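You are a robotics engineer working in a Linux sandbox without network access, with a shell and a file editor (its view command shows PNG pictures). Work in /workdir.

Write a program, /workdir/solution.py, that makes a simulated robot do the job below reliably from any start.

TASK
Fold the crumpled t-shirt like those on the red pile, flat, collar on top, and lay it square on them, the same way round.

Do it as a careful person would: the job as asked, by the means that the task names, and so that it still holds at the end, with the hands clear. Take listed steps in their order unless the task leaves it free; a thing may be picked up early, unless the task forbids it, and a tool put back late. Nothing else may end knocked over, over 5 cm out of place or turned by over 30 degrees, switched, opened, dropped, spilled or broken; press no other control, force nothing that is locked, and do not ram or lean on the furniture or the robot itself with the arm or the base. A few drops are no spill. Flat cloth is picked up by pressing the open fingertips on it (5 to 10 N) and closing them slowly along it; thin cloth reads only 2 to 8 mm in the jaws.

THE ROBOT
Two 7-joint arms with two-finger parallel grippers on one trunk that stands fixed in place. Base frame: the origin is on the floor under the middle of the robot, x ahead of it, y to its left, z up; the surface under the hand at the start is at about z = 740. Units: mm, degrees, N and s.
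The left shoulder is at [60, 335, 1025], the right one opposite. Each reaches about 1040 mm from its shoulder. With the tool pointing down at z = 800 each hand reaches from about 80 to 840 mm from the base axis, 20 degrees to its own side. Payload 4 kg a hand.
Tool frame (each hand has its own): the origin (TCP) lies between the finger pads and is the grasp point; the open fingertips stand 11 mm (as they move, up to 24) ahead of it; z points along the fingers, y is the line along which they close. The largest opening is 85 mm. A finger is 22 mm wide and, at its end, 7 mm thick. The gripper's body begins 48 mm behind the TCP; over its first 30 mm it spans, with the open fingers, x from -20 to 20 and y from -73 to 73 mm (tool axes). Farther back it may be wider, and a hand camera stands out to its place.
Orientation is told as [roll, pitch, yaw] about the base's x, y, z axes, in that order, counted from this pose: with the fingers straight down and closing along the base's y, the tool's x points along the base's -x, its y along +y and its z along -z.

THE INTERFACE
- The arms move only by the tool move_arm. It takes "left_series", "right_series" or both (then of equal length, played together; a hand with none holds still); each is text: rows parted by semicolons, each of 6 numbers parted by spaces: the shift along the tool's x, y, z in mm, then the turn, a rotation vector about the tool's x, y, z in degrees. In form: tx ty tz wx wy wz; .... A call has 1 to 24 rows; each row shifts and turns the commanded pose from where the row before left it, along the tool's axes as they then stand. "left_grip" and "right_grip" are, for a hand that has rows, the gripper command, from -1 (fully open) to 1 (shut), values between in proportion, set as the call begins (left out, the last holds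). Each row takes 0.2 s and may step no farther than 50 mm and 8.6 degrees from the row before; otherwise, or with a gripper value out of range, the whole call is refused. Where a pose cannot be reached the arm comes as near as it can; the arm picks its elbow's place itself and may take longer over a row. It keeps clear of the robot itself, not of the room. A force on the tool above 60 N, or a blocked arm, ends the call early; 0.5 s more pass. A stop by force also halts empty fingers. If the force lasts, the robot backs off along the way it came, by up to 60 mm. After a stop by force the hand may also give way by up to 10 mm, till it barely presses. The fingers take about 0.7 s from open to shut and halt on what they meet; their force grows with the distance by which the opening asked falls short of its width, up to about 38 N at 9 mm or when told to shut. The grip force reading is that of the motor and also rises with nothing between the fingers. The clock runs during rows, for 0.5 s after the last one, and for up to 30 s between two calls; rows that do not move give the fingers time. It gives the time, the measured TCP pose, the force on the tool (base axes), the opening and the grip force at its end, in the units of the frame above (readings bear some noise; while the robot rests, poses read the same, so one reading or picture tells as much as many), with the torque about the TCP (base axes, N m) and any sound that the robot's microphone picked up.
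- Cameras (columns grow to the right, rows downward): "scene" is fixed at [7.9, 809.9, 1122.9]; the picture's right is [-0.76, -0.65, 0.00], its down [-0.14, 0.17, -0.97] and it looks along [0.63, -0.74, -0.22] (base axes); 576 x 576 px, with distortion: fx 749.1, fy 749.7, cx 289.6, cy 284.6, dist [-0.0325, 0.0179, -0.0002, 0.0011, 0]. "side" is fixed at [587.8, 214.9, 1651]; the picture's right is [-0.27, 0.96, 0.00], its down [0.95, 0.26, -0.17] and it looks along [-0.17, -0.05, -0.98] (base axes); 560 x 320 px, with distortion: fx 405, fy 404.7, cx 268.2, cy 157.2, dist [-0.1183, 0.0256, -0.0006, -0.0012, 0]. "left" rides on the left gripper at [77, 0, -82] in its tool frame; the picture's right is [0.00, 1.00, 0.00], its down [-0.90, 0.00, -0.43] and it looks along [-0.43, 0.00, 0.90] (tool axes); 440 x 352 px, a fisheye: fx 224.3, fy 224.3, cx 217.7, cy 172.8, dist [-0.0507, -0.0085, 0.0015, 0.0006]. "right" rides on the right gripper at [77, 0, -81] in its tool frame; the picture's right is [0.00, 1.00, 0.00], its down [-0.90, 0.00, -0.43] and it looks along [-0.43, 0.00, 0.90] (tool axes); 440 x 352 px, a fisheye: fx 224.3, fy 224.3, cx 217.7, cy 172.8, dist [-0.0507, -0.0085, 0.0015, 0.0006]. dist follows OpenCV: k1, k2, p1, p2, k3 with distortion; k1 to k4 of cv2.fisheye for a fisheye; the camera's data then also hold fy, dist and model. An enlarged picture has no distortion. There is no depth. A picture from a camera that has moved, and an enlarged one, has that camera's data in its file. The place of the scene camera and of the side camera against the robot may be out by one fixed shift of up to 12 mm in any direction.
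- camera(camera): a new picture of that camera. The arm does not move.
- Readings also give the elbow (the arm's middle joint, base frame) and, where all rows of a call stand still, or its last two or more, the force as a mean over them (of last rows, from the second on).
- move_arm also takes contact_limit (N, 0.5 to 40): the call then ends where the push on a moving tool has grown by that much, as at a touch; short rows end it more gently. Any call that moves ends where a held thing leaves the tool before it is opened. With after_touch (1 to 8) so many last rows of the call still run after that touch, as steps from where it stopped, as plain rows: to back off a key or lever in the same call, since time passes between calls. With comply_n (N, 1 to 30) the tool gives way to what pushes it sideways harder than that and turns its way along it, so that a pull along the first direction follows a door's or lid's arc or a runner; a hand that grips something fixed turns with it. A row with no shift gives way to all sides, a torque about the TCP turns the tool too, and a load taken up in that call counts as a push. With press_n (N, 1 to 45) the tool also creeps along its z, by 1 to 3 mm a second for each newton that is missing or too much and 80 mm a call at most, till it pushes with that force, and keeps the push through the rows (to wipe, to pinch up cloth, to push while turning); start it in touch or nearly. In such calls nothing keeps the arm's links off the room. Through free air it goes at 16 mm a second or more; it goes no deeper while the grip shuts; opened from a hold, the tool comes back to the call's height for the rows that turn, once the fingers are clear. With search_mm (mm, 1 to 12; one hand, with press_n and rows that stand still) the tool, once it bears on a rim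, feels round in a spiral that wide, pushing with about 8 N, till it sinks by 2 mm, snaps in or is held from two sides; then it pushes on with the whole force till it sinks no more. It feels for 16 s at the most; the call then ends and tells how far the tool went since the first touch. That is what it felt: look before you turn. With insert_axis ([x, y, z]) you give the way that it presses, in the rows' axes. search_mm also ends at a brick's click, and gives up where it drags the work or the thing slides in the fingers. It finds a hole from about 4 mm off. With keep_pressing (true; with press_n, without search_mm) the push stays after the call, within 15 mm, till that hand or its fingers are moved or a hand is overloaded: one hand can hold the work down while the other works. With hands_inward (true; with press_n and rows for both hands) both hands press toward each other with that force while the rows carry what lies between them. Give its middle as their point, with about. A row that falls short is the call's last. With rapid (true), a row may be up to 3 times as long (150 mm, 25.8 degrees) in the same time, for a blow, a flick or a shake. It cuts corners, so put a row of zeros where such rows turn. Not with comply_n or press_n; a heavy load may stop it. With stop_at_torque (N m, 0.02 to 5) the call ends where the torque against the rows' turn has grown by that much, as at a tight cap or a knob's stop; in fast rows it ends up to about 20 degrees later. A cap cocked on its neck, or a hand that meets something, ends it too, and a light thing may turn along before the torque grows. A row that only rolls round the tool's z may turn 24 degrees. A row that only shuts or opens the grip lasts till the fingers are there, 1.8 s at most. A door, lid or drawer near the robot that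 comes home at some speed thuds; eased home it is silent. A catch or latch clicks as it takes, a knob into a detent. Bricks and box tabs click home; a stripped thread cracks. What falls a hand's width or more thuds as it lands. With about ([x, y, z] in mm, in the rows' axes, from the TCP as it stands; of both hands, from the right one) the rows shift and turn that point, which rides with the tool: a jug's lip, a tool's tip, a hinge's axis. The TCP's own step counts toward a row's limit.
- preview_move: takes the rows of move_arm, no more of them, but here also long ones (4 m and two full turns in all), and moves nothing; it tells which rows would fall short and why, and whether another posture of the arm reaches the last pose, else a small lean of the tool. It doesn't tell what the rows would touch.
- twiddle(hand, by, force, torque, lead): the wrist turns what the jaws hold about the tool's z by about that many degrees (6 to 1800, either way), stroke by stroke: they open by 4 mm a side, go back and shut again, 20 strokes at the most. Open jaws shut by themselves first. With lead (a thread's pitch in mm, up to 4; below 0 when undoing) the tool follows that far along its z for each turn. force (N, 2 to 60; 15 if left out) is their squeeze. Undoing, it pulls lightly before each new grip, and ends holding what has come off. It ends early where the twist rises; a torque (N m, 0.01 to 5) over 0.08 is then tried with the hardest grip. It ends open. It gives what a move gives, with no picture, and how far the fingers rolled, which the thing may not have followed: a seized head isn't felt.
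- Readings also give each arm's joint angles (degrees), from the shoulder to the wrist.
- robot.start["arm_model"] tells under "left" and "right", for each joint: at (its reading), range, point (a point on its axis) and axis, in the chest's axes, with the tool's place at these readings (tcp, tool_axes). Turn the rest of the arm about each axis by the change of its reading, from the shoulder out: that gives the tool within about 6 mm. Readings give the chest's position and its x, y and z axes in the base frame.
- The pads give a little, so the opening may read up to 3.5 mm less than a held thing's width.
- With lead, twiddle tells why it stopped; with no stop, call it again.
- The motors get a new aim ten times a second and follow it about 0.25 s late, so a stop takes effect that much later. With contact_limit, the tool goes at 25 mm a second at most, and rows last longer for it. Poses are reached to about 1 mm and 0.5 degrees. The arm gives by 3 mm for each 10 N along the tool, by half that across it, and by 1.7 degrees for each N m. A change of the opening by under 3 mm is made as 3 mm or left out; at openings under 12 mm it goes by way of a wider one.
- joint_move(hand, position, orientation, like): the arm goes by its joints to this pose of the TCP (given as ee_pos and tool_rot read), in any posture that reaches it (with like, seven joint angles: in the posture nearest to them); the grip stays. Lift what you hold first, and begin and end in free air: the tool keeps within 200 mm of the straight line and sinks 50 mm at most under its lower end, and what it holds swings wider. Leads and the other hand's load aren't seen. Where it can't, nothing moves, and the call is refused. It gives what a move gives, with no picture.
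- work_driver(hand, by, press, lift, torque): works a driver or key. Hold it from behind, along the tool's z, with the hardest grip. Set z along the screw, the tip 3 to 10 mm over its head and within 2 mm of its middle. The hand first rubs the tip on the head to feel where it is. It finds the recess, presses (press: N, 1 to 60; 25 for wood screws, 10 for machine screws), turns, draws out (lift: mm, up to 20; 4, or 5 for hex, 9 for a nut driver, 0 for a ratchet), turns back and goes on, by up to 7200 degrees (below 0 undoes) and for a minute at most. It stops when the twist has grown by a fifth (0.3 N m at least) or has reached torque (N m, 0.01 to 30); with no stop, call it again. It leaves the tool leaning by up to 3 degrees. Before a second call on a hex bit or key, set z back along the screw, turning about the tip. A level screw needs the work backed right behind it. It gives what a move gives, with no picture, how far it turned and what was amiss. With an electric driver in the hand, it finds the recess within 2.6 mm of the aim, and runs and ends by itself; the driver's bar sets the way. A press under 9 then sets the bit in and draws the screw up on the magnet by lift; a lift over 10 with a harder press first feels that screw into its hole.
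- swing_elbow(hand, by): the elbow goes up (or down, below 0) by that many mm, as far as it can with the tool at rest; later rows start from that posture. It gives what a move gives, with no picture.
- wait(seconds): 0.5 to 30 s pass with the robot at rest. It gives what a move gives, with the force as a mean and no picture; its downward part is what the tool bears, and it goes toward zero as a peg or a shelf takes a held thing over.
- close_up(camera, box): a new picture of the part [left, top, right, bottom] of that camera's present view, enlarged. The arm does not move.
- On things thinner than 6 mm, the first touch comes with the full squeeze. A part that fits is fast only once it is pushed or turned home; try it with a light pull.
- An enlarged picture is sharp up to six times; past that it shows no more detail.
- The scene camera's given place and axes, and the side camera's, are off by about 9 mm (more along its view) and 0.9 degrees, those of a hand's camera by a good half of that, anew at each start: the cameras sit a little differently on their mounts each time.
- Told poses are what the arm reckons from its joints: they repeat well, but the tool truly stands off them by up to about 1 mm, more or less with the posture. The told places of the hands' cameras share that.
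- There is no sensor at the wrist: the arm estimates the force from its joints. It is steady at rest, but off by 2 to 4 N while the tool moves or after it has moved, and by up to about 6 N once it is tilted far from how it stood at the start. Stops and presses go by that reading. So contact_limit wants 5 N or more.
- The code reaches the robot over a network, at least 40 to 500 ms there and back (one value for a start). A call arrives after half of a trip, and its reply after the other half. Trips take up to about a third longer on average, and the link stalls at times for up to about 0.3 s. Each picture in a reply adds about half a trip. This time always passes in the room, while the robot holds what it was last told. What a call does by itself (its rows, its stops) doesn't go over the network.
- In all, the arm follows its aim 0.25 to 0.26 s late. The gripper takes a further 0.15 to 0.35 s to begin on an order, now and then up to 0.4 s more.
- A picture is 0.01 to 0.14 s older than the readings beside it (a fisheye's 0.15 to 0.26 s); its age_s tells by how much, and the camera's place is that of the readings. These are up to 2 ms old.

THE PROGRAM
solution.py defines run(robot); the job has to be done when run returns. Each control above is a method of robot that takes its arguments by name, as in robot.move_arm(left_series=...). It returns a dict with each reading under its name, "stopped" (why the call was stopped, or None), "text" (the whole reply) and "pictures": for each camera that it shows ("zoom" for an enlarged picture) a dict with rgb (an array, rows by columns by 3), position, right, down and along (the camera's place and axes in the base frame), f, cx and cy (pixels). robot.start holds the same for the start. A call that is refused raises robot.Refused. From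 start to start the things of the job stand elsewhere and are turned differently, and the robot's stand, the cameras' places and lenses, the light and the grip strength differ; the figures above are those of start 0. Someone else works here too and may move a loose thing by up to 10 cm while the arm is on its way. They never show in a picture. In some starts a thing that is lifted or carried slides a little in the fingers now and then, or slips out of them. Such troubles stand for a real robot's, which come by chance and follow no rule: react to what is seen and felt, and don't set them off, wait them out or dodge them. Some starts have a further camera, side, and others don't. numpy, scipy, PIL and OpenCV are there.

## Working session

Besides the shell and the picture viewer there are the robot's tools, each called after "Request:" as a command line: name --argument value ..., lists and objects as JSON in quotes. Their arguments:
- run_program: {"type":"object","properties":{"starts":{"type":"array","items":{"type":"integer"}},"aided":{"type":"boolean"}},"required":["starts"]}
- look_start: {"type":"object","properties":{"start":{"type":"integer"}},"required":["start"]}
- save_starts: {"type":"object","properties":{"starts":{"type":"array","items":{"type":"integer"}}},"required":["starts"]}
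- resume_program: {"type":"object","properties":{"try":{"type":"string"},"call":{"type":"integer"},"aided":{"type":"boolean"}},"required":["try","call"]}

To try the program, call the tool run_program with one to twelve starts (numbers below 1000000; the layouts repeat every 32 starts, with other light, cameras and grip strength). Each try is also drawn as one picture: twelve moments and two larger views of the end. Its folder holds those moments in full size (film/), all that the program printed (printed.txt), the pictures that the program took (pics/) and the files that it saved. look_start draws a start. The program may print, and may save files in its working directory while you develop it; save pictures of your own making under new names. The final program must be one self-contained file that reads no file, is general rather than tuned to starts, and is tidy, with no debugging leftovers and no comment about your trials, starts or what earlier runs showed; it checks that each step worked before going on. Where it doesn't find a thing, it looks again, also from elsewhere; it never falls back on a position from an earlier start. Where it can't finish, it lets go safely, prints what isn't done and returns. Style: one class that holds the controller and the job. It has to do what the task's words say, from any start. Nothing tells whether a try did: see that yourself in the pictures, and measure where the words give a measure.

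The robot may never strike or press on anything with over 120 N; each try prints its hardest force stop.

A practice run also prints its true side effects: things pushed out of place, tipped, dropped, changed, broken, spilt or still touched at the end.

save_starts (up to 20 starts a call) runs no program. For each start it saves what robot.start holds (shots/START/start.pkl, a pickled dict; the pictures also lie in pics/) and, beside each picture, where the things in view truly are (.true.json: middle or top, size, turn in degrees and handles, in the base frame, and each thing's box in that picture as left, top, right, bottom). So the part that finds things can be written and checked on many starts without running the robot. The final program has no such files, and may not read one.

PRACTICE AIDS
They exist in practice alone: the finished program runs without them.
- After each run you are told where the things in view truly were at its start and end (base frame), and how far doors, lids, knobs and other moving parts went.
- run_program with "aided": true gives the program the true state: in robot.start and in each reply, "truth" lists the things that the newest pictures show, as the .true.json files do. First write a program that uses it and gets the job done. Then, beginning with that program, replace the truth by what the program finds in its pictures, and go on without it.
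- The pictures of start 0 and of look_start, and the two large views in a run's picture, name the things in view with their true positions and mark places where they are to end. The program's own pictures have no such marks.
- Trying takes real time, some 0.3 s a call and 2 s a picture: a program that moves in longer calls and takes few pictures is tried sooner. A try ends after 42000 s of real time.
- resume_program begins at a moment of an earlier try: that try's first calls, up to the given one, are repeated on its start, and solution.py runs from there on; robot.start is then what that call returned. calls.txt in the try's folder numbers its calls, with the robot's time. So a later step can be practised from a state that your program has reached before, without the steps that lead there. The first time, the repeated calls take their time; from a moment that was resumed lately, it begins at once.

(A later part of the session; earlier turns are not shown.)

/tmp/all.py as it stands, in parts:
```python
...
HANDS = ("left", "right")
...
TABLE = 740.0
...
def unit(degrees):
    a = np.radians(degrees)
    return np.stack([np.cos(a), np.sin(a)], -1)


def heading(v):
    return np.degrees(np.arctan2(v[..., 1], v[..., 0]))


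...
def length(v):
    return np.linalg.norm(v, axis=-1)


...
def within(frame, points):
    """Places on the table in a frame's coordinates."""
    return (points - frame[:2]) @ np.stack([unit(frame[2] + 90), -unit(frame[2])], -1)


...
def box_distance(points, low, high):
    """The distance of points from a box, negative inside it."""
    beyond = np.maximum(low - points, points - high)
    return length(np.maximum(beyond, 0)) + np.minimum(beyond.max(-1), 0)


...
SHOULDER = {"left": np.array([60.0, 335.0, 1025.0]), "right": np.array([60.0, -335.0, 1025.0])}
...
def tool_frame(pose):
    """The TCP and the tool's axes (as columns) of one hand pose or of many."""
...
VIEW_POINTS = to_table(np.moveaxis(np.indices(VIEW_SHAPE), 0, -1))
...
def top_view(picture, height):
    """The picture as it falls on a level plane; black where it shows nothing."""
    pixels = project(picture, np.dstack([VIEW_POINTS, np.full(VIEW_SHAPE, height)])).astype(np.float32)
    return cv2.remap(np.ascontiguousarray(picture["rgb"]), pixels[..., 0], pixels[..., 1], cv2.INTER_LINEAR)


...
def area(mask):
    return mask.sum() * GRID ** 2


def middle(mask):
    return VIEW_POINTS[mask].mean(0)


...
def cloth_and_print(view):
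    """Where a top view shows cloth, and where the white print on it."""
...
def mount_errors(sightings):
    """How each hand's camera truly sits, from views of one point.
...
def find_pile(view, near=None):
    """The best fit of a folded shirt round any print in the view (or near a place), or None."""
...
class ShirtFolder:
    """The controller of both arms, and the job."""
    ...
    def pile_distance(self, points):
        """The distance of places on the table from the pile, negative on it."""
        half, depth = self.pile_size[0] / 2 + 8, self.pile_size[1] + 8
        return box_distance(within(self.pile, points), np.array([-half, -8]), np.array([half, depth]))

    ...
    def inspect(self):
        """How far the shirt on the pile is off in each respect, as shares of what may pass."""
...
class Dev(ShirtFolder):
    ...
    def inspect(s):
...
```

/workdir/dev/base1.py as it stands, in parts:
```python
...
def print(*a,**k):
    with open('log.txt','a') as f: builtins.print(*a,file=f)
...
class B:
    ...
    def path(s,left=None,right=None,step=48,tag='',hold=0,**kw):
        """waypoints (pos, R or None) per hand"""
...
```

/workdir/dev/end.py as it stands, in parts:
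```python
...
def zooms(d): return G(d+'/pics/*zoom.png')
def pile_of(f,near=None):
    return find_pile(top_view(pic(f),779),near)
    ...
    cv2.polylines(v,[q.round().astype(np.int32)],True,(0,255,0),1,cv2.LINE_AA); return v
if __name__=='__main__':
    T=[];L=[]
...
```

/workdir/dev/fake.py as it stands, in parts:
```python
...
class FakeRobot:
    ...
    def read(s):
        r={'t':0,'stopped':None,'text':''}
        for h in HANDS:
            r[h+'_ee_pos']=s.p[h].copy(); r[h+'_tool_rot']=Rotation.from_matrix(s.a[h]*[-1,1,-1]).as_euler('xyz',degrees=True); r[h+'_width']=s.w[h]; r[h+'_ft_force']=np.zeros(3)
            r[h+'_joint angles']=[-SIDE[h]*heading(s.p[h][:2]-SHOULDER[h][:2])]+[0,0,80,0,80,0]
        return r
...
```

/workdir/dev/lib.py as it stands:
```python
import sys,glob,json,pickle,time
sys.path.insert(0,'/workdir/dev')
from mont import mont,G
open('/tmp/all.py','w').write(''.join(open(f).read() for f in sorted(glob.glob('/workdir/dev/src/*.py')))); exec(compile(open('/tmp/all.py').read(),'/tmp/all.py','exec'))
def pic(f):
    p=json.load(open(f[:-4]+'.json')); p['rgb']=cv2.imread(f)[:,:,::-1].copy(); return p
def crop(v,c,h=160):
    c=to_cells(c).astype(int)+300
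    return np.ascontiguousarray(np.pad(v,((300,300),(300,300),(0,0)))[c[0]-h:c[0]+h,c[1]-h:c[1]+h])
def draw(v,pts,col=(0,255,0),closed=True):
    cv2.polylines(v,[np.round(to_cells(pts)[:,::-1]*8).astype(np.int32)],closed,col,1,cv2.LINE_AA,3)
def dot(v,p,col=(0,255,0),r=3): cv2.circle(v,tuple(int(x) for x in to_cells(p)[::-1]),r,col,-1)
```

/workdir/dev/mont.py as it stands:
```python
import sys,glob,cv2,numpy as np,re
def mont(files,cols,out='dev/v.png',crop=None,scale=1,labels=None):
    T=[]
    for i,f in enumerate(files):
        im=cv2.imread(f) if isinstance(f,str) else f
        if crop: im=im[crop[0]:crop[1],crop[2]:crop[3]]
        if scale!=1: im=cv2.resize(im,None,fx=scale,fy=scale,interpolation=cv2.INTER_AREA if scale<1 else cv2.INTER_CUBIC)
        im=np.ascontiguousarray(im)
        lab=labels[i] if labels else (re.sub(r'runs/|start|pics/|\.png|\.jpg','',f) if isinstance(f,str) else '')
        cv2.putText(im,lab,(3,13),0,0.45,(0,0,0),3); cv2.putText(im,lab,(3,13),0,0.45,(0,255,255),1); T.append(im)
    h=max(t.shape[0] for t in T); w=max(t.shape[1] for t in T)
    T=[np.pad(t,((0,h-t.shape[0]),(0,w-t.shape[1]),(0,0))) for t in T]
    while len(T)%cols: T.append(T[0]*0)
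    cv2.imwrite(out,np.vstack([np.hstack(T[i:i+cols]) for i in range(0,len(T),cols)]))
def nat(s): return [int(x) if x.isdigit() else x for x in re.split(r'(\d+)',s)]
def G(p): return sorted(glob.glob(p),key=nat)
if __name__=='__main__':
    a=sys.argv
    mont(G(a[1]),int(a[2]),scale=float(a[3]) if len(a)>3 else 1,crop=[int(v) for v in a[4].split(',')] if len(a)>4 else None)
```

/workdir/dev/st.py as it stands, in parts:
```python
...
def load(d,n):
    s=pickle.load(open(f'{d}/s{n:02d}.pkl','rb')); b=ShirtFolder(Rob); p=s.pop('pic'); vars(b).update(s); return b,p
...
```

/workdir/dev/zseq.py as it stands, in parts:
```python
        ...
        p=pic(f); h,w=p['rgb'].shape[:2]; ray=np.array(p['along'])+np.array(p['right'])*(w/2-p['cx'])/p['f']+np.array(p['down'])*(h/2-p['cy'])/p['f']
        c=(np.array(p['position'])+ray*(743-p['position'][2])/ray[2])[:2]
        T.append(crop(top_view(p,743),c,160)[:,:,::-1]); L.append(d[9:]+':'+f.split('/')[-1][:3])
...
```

View /workdir/dev/v1.png

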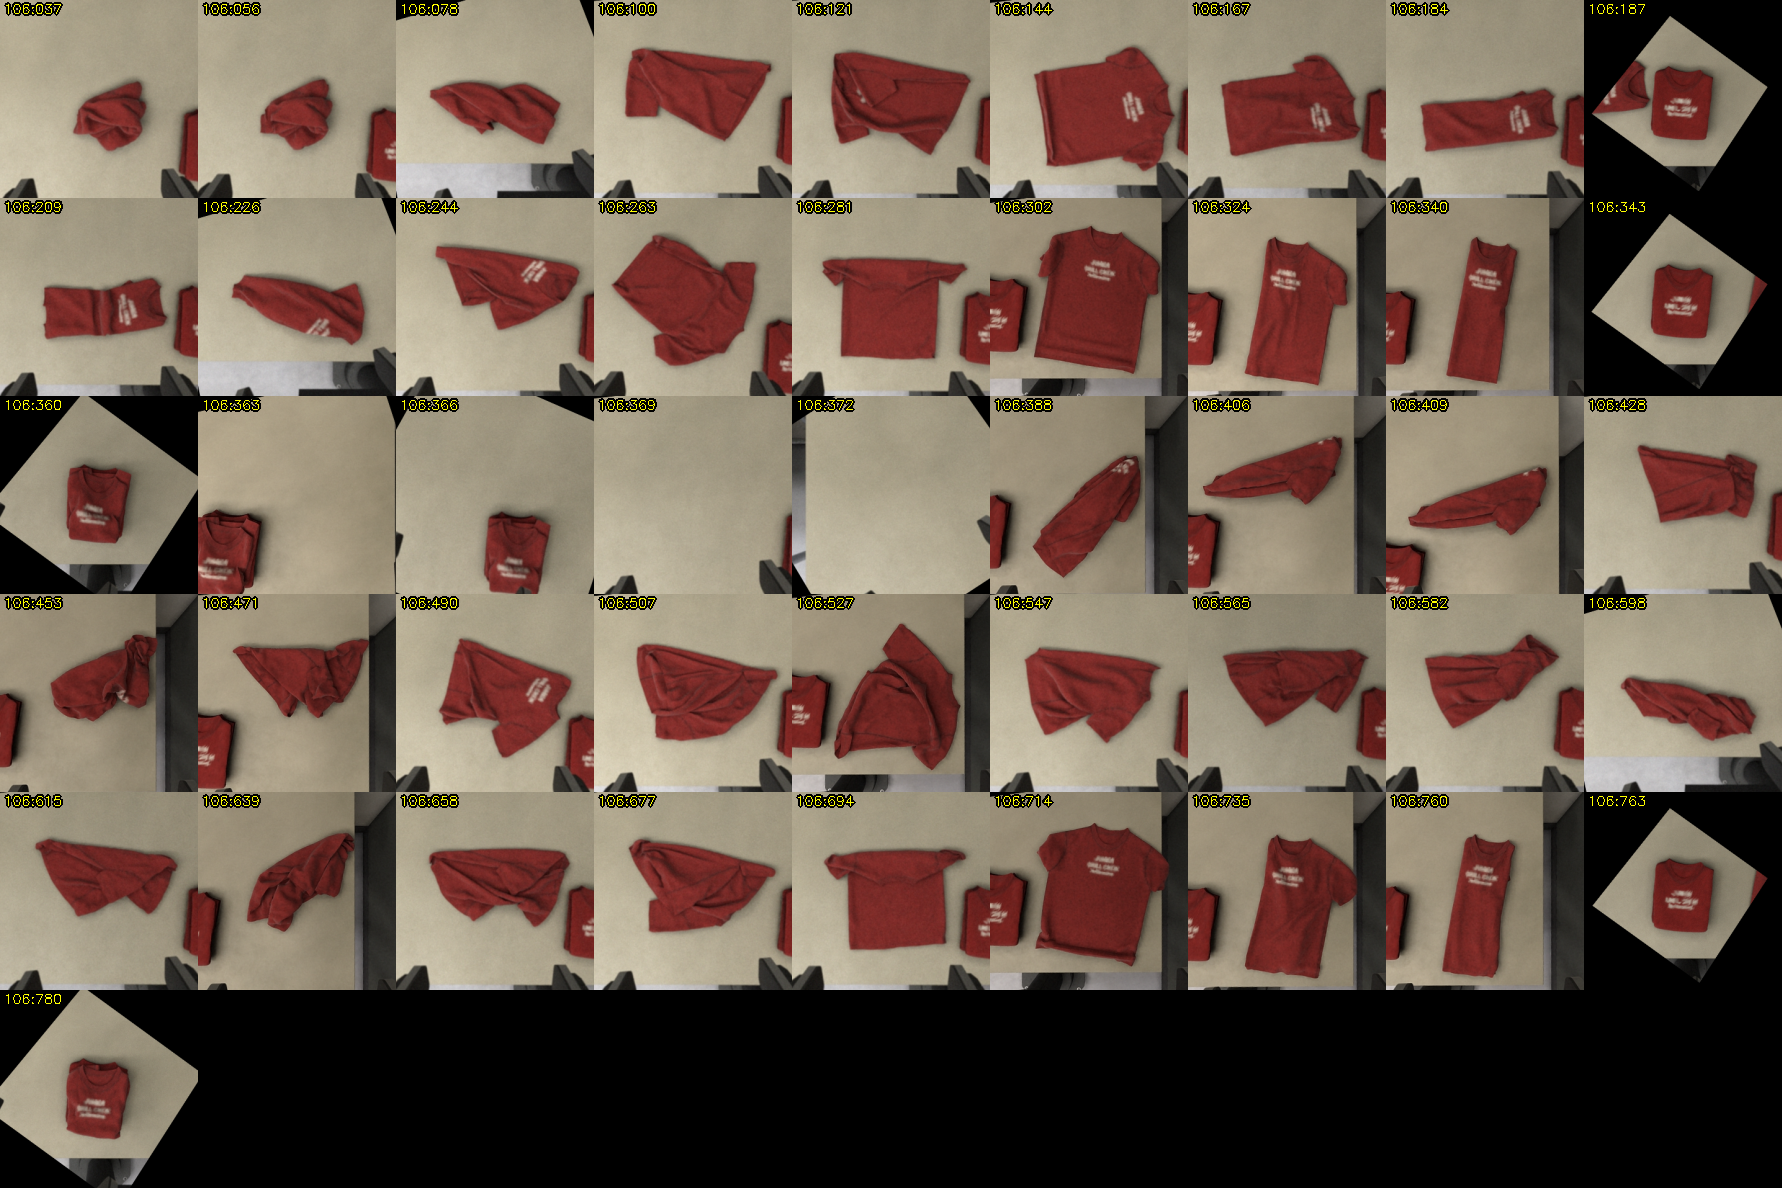

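View /workdir/dev/v.png

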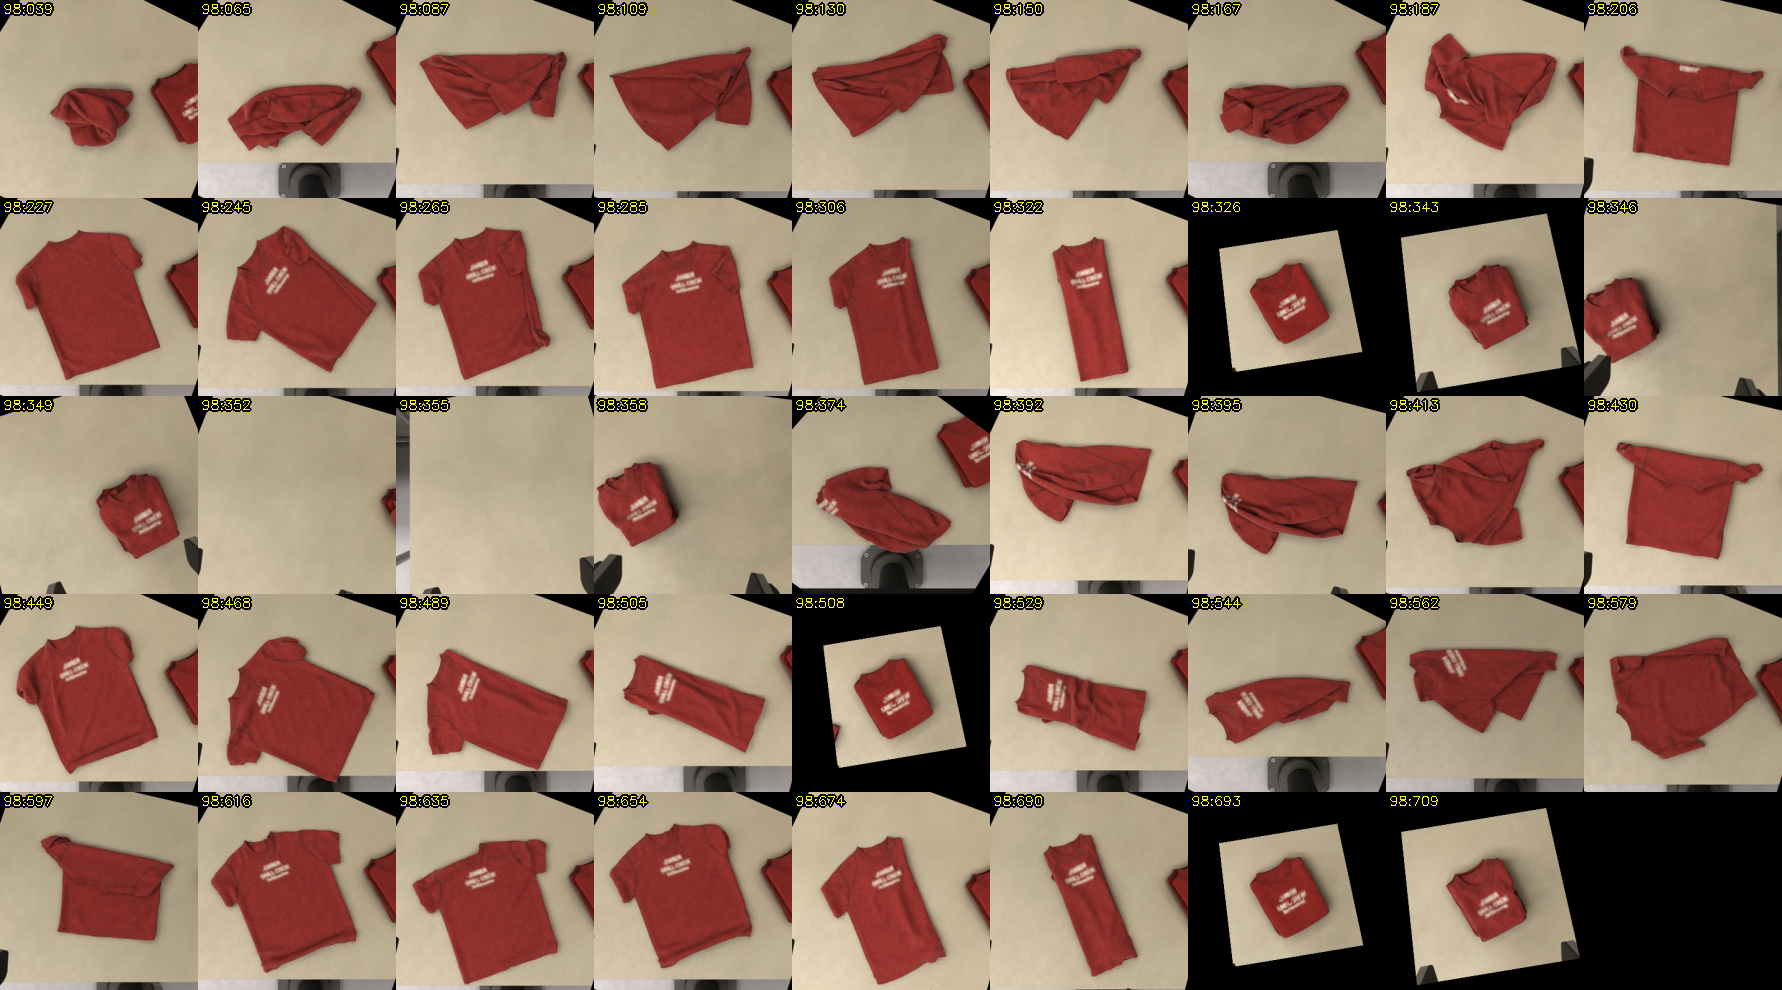

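```bash
cd /workdir; cat > dev/cal.py <<'EOF'
from end import *
def whole_before(f):
    n=int(f.split('/')[-1][:3]); d=f[:f.rindex('/')]
    for h in HANDS:
        g=f'{d}/{n-1:03d}_{h}.png'
        if os.path.exists(g): return h,pic(g)
def tool_axes(p):
    C=np.array([p['right'],p['down'],p['along']]).T; M=np.array([[0,1,0],[-.903,0,-.43],[-.43,0,.903]]).T
    return C@M.T
def sightings(d,top=776):
    Z=zooms(d); S=[]; f0=pile_of(Z[7])
    near=box_distance(within(f0[0],VIEW_POINTS),np.array([-97,-8]),np.array([97,228]))<0
    for f in Z[1:7]:
        h,w=whole_before(f); p=pic(f); white=cloth_and_print(top_view(p,top))[1]&near
        if area(white)>500: S.append((h,tool_axes(w),np.array(p['position']),np.r_[middle(white),top]))
    return S,f0
def corrected(f,mounts):
    h,w=whole_before(f); p=pic(f); A=tool_axes(w); m=mounts[h]; p['position']=p['position']+A@m[:3]
    for a in('right','down','along'): p[a]=Rotation.from_rotvec(A@m[3:],degrees=True).apply(p[a])
    return p
def finals(d):
    Z=zooms(d); out=[]
    for i in range(9,len(Z)):
        a,b=(json.load(open(f[:-4]+'.json')) for f in Z[i-1:i+1]); r=json.load(open(Z[7][:-4]+'.json'))
        if length(np.array(a['position'])-r['position'])<8 and length(np.array(b['position'])-r['position'])<8: out.append((Z[i-1],Z[i]))
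    return out
if __name__=='__main__':
  from fake import FakeRobot
  for d in G(sys.argv[1]):
    S,f0=sightings(d); mounts,pt,mis=mount_errors(S); P=np.array([s[2] for s in S])
    print(d[5:],'pile',f0[0].round(),'top',pt[2].round(),'misfit',mis.round(1),'baseline',np.ptp(P[:,:2],axis=0).round())
    for a,b in finals(d):
        s=ShirtFolder(FakeRobot()); s.pile_top=pt[2]; s.pile_size=find_pile(top_view(corrected(zooms(d)[7],mounts),pt[2]))[1]; s.pile=find_pile(top_view(corrected(a,mounts),pt[2]),pt[:2])[0]
        p=corrected(b,mounts); s.look=lambda *x:(None,p); r=s.inspect()
        w0=cloth_and_print(top_view(corrected(a,mounts),779))[1]&(s.pile_distance(VIEW_POINTS)<0); w1=cloth_and_print(top_view(p,810))[1]&(s.pile_distance(VIEW_POINTS)<0)
        print('     ',b[-12:-9],'print shift',(within(s.pile,middle(w1))-within(s.pile,middle(w0))).round(),{k[-6:]:round(float(v),2) for k,v in r.items() if v>0.85})
EOF
python3 dev/cal.py 'runs/03[01]_*'
```

```text
030_start35 pile [531. -29.   4.] top 760.0 misfit 0.5 baseline [57. 98.]
030_start46 pile [517. 107.   1.] top 767.0 misfit 0.8 baseline [61. 98.]
030_start48 pile [ 708. -428.   10.] top 777.0 misfit 0.4 baseline [271. 400.]
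      220 print shift [-5. 12.] {'is off': 0.99, 'ks out': 1.85, 'square': 0.96, 'smooth': 1.07, ' askew': 0.97}
030_start49 pile [ 748. -227.   29.] top 775.0 misfit 0.4 baseline [240. 290.]
      265 print shift [-10.  -9.] {'ks out': 1.15}
      413 print shift [ -4. -17.] {}
030_start50 pile [512. -47.  15.] top 761.0 misfit 0.4 baseline [57. 97.]
030_start52 pile [ 827. -305.  -29.] top 773.0 misfit 0.7 baseline [224. 310.]
030_start54 pile [ 574. -411.  -31.] top 775.0 misfit 0.6 baseline [161. 276.]
030_start56 pile [ 852. -229.   -2.] top 779.0 misfit 0.5 baseline [201. 305.]
      271 print shift [-11.   4.] {'smooth': 0.94}
      438 print shift [7. 5.] {}Traceback (most recent call last):
  File "/workdir/dev/cal.py", line 30, in <module>
    S,f0=sightings(d); mounts,pt,mis=mount_errors(S); P=np.array([s[2] for s in S])
         ~~~~~~~~~^^^
  File "/workdir/dev/cal.py", line 14, in sightings
    h,w=whole_before(f); p=pic(f); white=cloth_and_print(top_view(p,top))[1]&near
    ^^^
TypeError: cannot unpack non-iterable NoneType object
```

```bash
cd /workdir; python3 - <<'EOF'
s=open('dev/cal.py').read()
s=s.replace("""    for h in HANDS:
        g=f'{d}/{n-1:03d}_{h}.png'
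        if os.path.exists(g): return h,pic(g)""","""    for k in (1,2,3):
      for h in HANDS:
        g=f'{d}/{n-k:03d}_{h}.png'
        if os.path.exists(g): return h,pic(g)""")
s=s.replace("""if length(np.array(a['position'])-r['position'])<8 and length(np.array(b['position'])-r['position'])<8:""","""if length(np.array(a['position'])-r['position'])<30 and length(np.array(b['position'])-a['position'])<8 and b['f']<a['f']:""")
open('dev/cal.py','w').write(s)
EOF
python3 dev/cal.py 'runs/03[01]_*'
```

```text
030_start35 pile [531. -29.   4.] top 760.0 misfit 0.5 baseline [57. 98.]
      420 print shift [ -4. -14.] {'square': 0.96}
030_start46 pile [517. 107.   1.] top 767.0 misfit 0.8 baseline [61. 98.]
030_start48 pile [ 708. -428.   10.] top 777.0 misfit 0.4 baseline [271. 400.]
      220 print shift [-5. 12.] {'is off': 0.99, 'ks out': 1.85, 'square': 0.96, 'smooth': 1.07, ' askew': 0.97}
      437 print shift [-6.  8.] {'is off': 0.93, 'ks out': 1.5, 'smooth': 0.89}
030_start49 pile [ 748. -227.   29.] top 775.0 misfit 0.4 baseline [240. 290.]
      265 print shift [-10.  -9.] {'ks out': 1.15}
      413 print shift [ -4. -17.] {}
030_start50 pile [512. -47.  15.] top 761.0 misfit 0.4 baseline [57. 97.]
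      232 print shift [-18. -12.] {'smooth': 1.04, 'middle': 0.96}
      463 print shift [-15.  -7.] {'ks out': 0.98}
030_start52 pile [ 827. -305.  -29.] top 773.0 misfit 0.7 baseline [224. 310.]
030_start54 pile [ 574. -411.  -31.] top 775.0 misfit 0.6 baseline [161. 276.]
      324 print shift [ 6. -6.] {'re off': 0.94, ' askew': 0.86}
030_start56 pile [ 852. -229.   -2.] top 779.0 misfit 0.5 baseline [201. 305.]
      271 print shift [-11.   4.] {'smooth': 0.94}
      438 print shift [7. 5.] {}
030_start57 pile [544.   6.  35.] top 770.0 misfit 0.7 baseline [54. 95.]
      251 print shift [ 1. -6.] {}
      380 print shift [-13.  -8.] {'middle': 0.98}
030_start58 pile [587. 128. -32.] top 781.0 misfit 0.6 baseline [ 88. 144.]
      419 print shift [ 7. -8.] {'square': 0.88, 'smooth': 1.15}
030_start61 pile [ 801. -369.  -18.] top 776.0 misfit 1.3 baseline [280. 351.]
      305 print shift [ 4. -0.] {'is off': 1.02, 'ks out': 1.1, 'square': 1.13, 'smooth': 1.08}
      489 print shift [0. 0.] {}
030_start91 pile [630. -31.  20.] top 777.0 misfit 0.3 baseline [ 52. 105.]
      252 print shift [-1.  0.] {}
      381 print shift [-4. -0.] {'smooth': 1.19}
031_start96 pile [705. -24.  -7.] top 772.0 misfit 0.4 baseline [ 61. 115.]
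      276 print shift [-12.  -2.] {'square': 1.05}
      441 print shift [-9. -0.] {'square': 1.0}
031_start97 pile [ 504. -387.  -19.] top 774.0 misfit 0.3 baseline [124. 236.]
      258 print shift [-12.  -6.] {}
031_start98 pile [ 732. -183.   30.] top 779.0 misfit 0.3 baseline [210. 254.]
      343 print shift [-8. 16.] {'ks out': 0.86, 'square': 0.95}
      709 print shift [-4. 11.] {}
031_start99 pile [532. -14.   4.] top 783.0 misfit 0.5 baseline [53. 98.]
      282 print shift [-5. 14.] {'ks out': 1.02}
      497 print shift [-4. -1.] {'square': 1.08, 'smooth': 1.21}
      859 print shift [ 7. 12.] {'ks out': 1.09}
031_start100 pile [ 619. -410.  -33.] top 777.0 misfit 0.7 baseline [185. 292.]
      278 print shift [-16. -15.] {'smooth': 0.88, 'middle': 0.85}
031_start101 pile [ 704. -198.   -4.] top 774.0 misfit 0.5 baseline [157. 202.]
      418 print shift [12. -6.] {'middle': 1.14}
      563 print shift [-14.  -3.] {}
031_start102 pile [ 741. -140.  -32.] top 772.0 misfit 0.8 baseline [122. 176.]
      231 print shift [ -1. -15.] {'is off': 0.92, 'ks out': 1.52, 're off': 0.94}
      625 print shift [-2. -9.] {'is off': 0.86}
031_start103 pile [727.  77. -22.] top 775.0 misfit 0.4 baseline [140. 175.]
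      210 print shift [  6. -12.] {}
031_start104 pile [ 617. -384.  -22.] top 776.0 misfit 0.4 baseline [178. 281.]
      210 print shift [-0. -7.] {'smooth': 0.96}
031_start105 pile [502.  41. -27.] top 770.0 misfit 0.5 baseline [56. 97.]
      530 print shift [-13. -11.] {}
031_start106 pile [595.  18.  -5.] top 789.0 misfit 0.9 baseline [53. 96.]
      360 print shift [12. 26.] {'smooth': 1.09}
      780 print shift [ 4. 24.] {'is off': 0.9, 're off': 0.89}
031_start107 pile [ 645. -397.   22.] top 779.0 misfit 0.8 baseline [232. 372.]
      328 print shift [-8.  8.] {}
```

```bash
cd /workdir; python3 dev/fin.py 'runs/030_*' 4 1 side
```

```text
(no output)
```

View /workdir/dev/v.png

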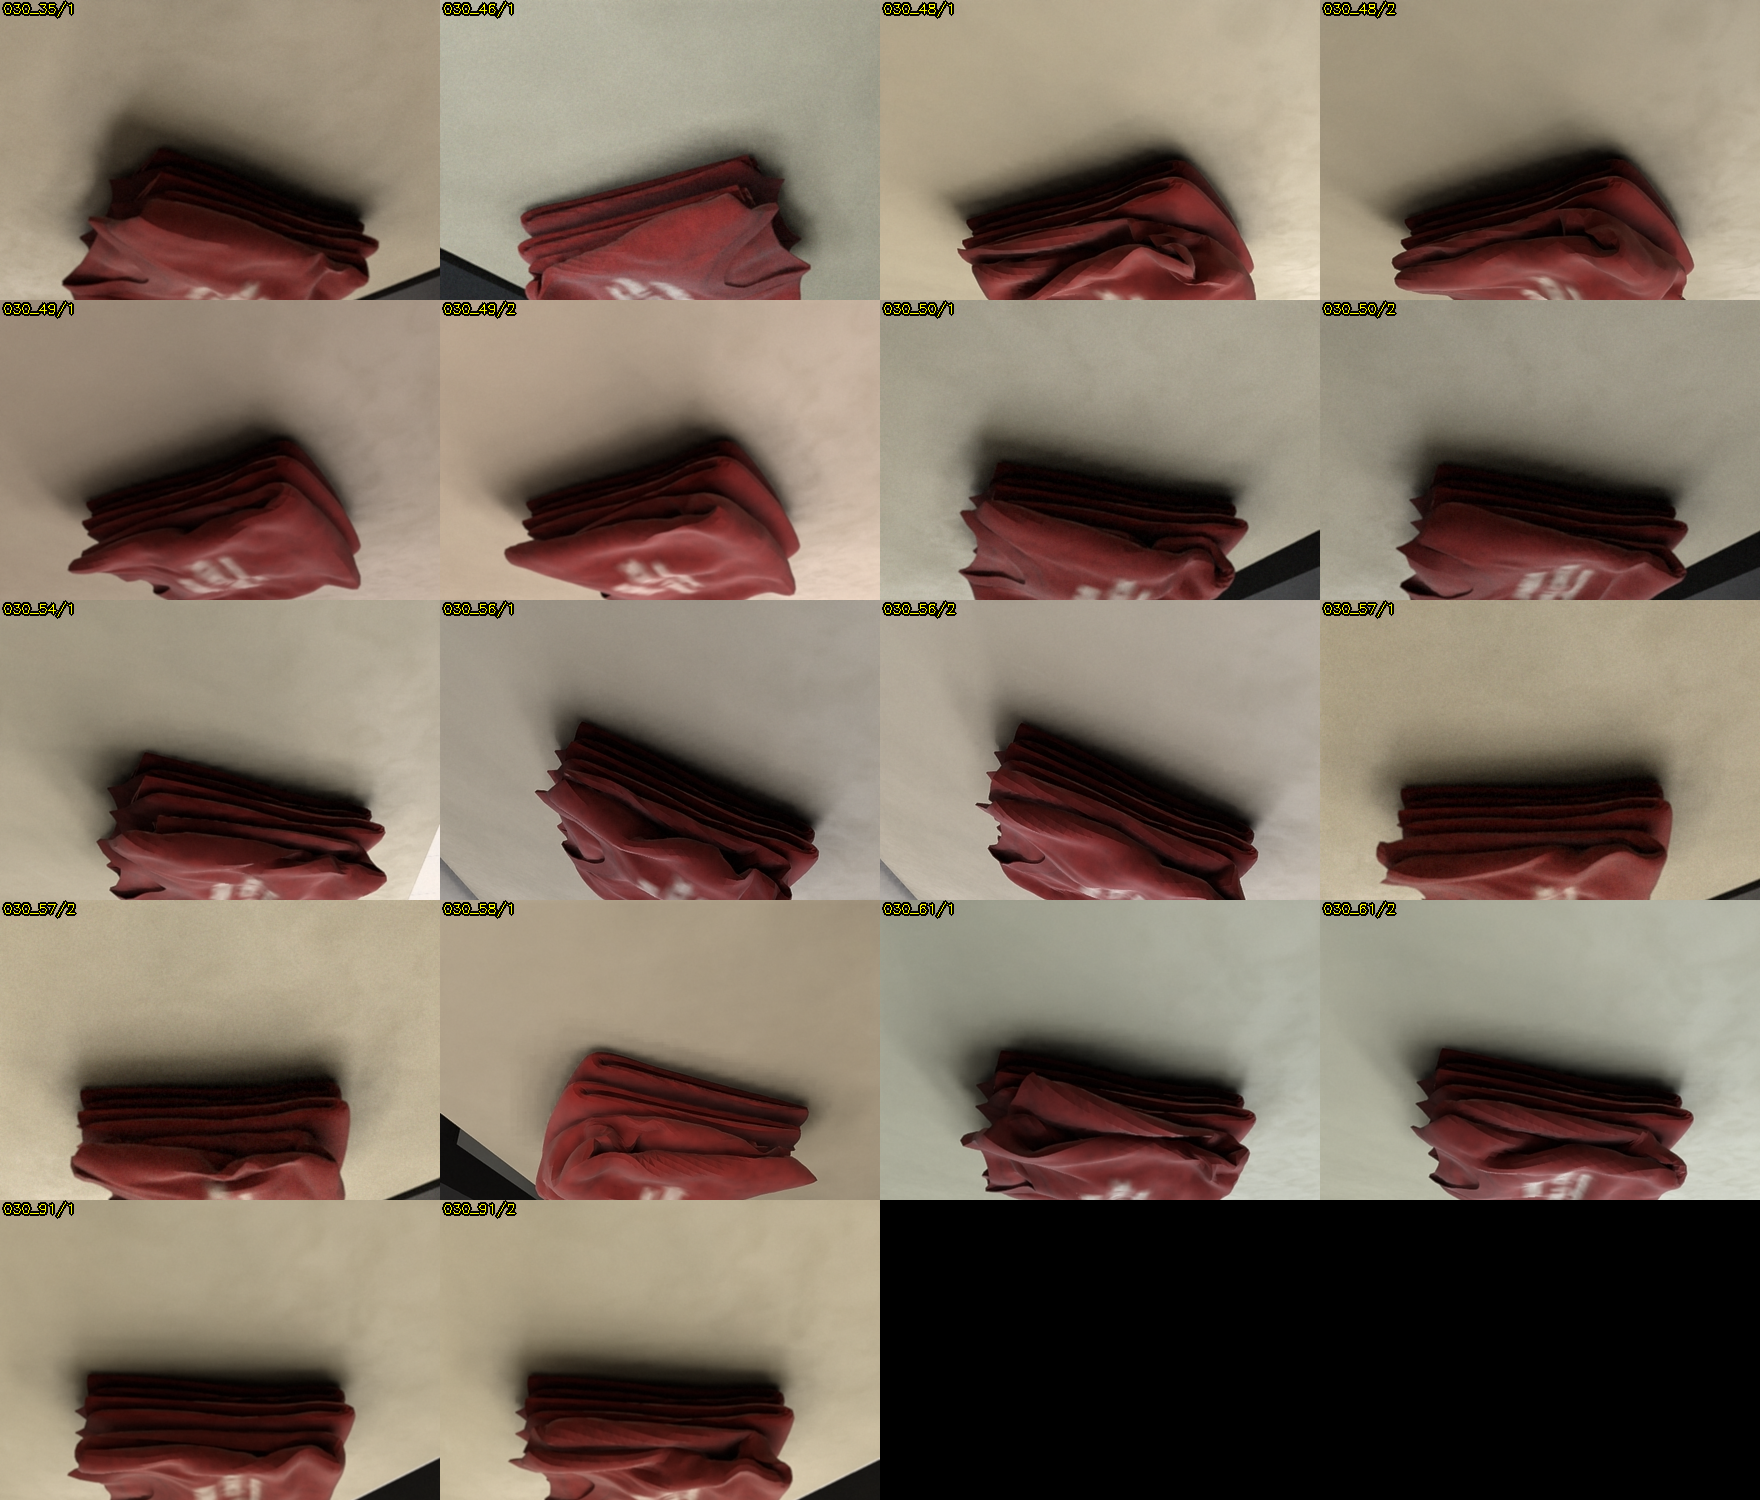

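```bash
cd /workdir; cat > dev/mc.py <<'EOF'
from lib import *
rng=np.random.default_rng(0)
def pose(c,hand,turn,sl):
    d=length(c-SHOULDER[hand][:2]); out=heading(c-SHOULDER[hand][:2]); back=max(45,d-580,min(d-330,230)*sl)
    lean=np.degrees(np.arctan2(back-45,520))*unit(turn); return np.r_[c-back*unit(out),TABLE+440,out+turn,18+lean[0],-lean[1]]
for c in ([428,-31],[400,86],[487,22],[595,-15],[396,-361],[650,-240],[750,-230]):
    c=np.array(c,float); row=[]
    for views in ([(-70,0),(0,0),(70,0)],[(-70,1),(0,1),(70,1)],[(-70,0),(0,1),(70,0)],[(-70,1),(0,0),(70,1)],[(-70,1),(0,0),(0,1),(70,1)]):
        E=[]
        for k in range(60):
            M={h:rng.normal(size=6)*[3,3,3,.3,.3,.3] for h in HANDS}; S=[]; P=np.r_[c,776]
            for h in HANDS:
                for t,sl in views:
                    tcp,A=tool_frame(pose(c,h,t,sl)); pos=tcp+A@[77,0,-82]; ray=P-(pos+A@M[h][:3]+rng.normal(size=3)*0.7)
                    ray=Rotation.from_rotvec(A@M[h][3:],degrees=True).inv().apply(ray); S.append((h,A,pos,pos+ray*(776-pos[2])/ray[2]))
            E.append(mount_errors(S)[1]-P)
        row.append(np.std(E,0).round(1))
    print(c,*row)
EOF
python3 dev/mc.py
```

```text
[428. -31.] [0.6 0.3 5.6] [0.6 0.5 1.7] [0.5 0.4 2.3] [0.6 0.4 1.6] [0.5 0.4 1.3]
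[400.  86.] [0.5 0.4 5.4] [0.5 0.5 1.6] [0.4 0.4 1.9] [0.4 0.5 1.5] [0.4 0.4 1.4]
[487.  22.] [0.6 0.4 7. ] [0.7 0.4 1.7] [0.5 0.5 1.5] [0.6 0.4 1.5] [0.5 0.4 1.2]
[595. -15.] [0.7 0.5 7.3] [0.8 0.4 1.7] [0.4 0.4 1.6] [0.6 0.4 1.3] [0.6 0.4 1.3]
[ 396. -361.] [0.4 0.5 2.2] [0.4 0.5 1.8] [0.5 0.5 1.7] [0.5 0.5 1.8] [0.5 0.5 1.9]
[ 650. -240.] [0.5 0.5 1.7] [1.  0.6 2.4] [0.6 0.5 1.3] [0.7 0.5 1.5] [0.7 0.4 1.4]
[ 750. -230.] [0.7 0.5 1.7] [1.  0.5 1.7] [0.7 0.5 1.6] [1.  0.6 1.9] [1.1 0.5 1.8]
```

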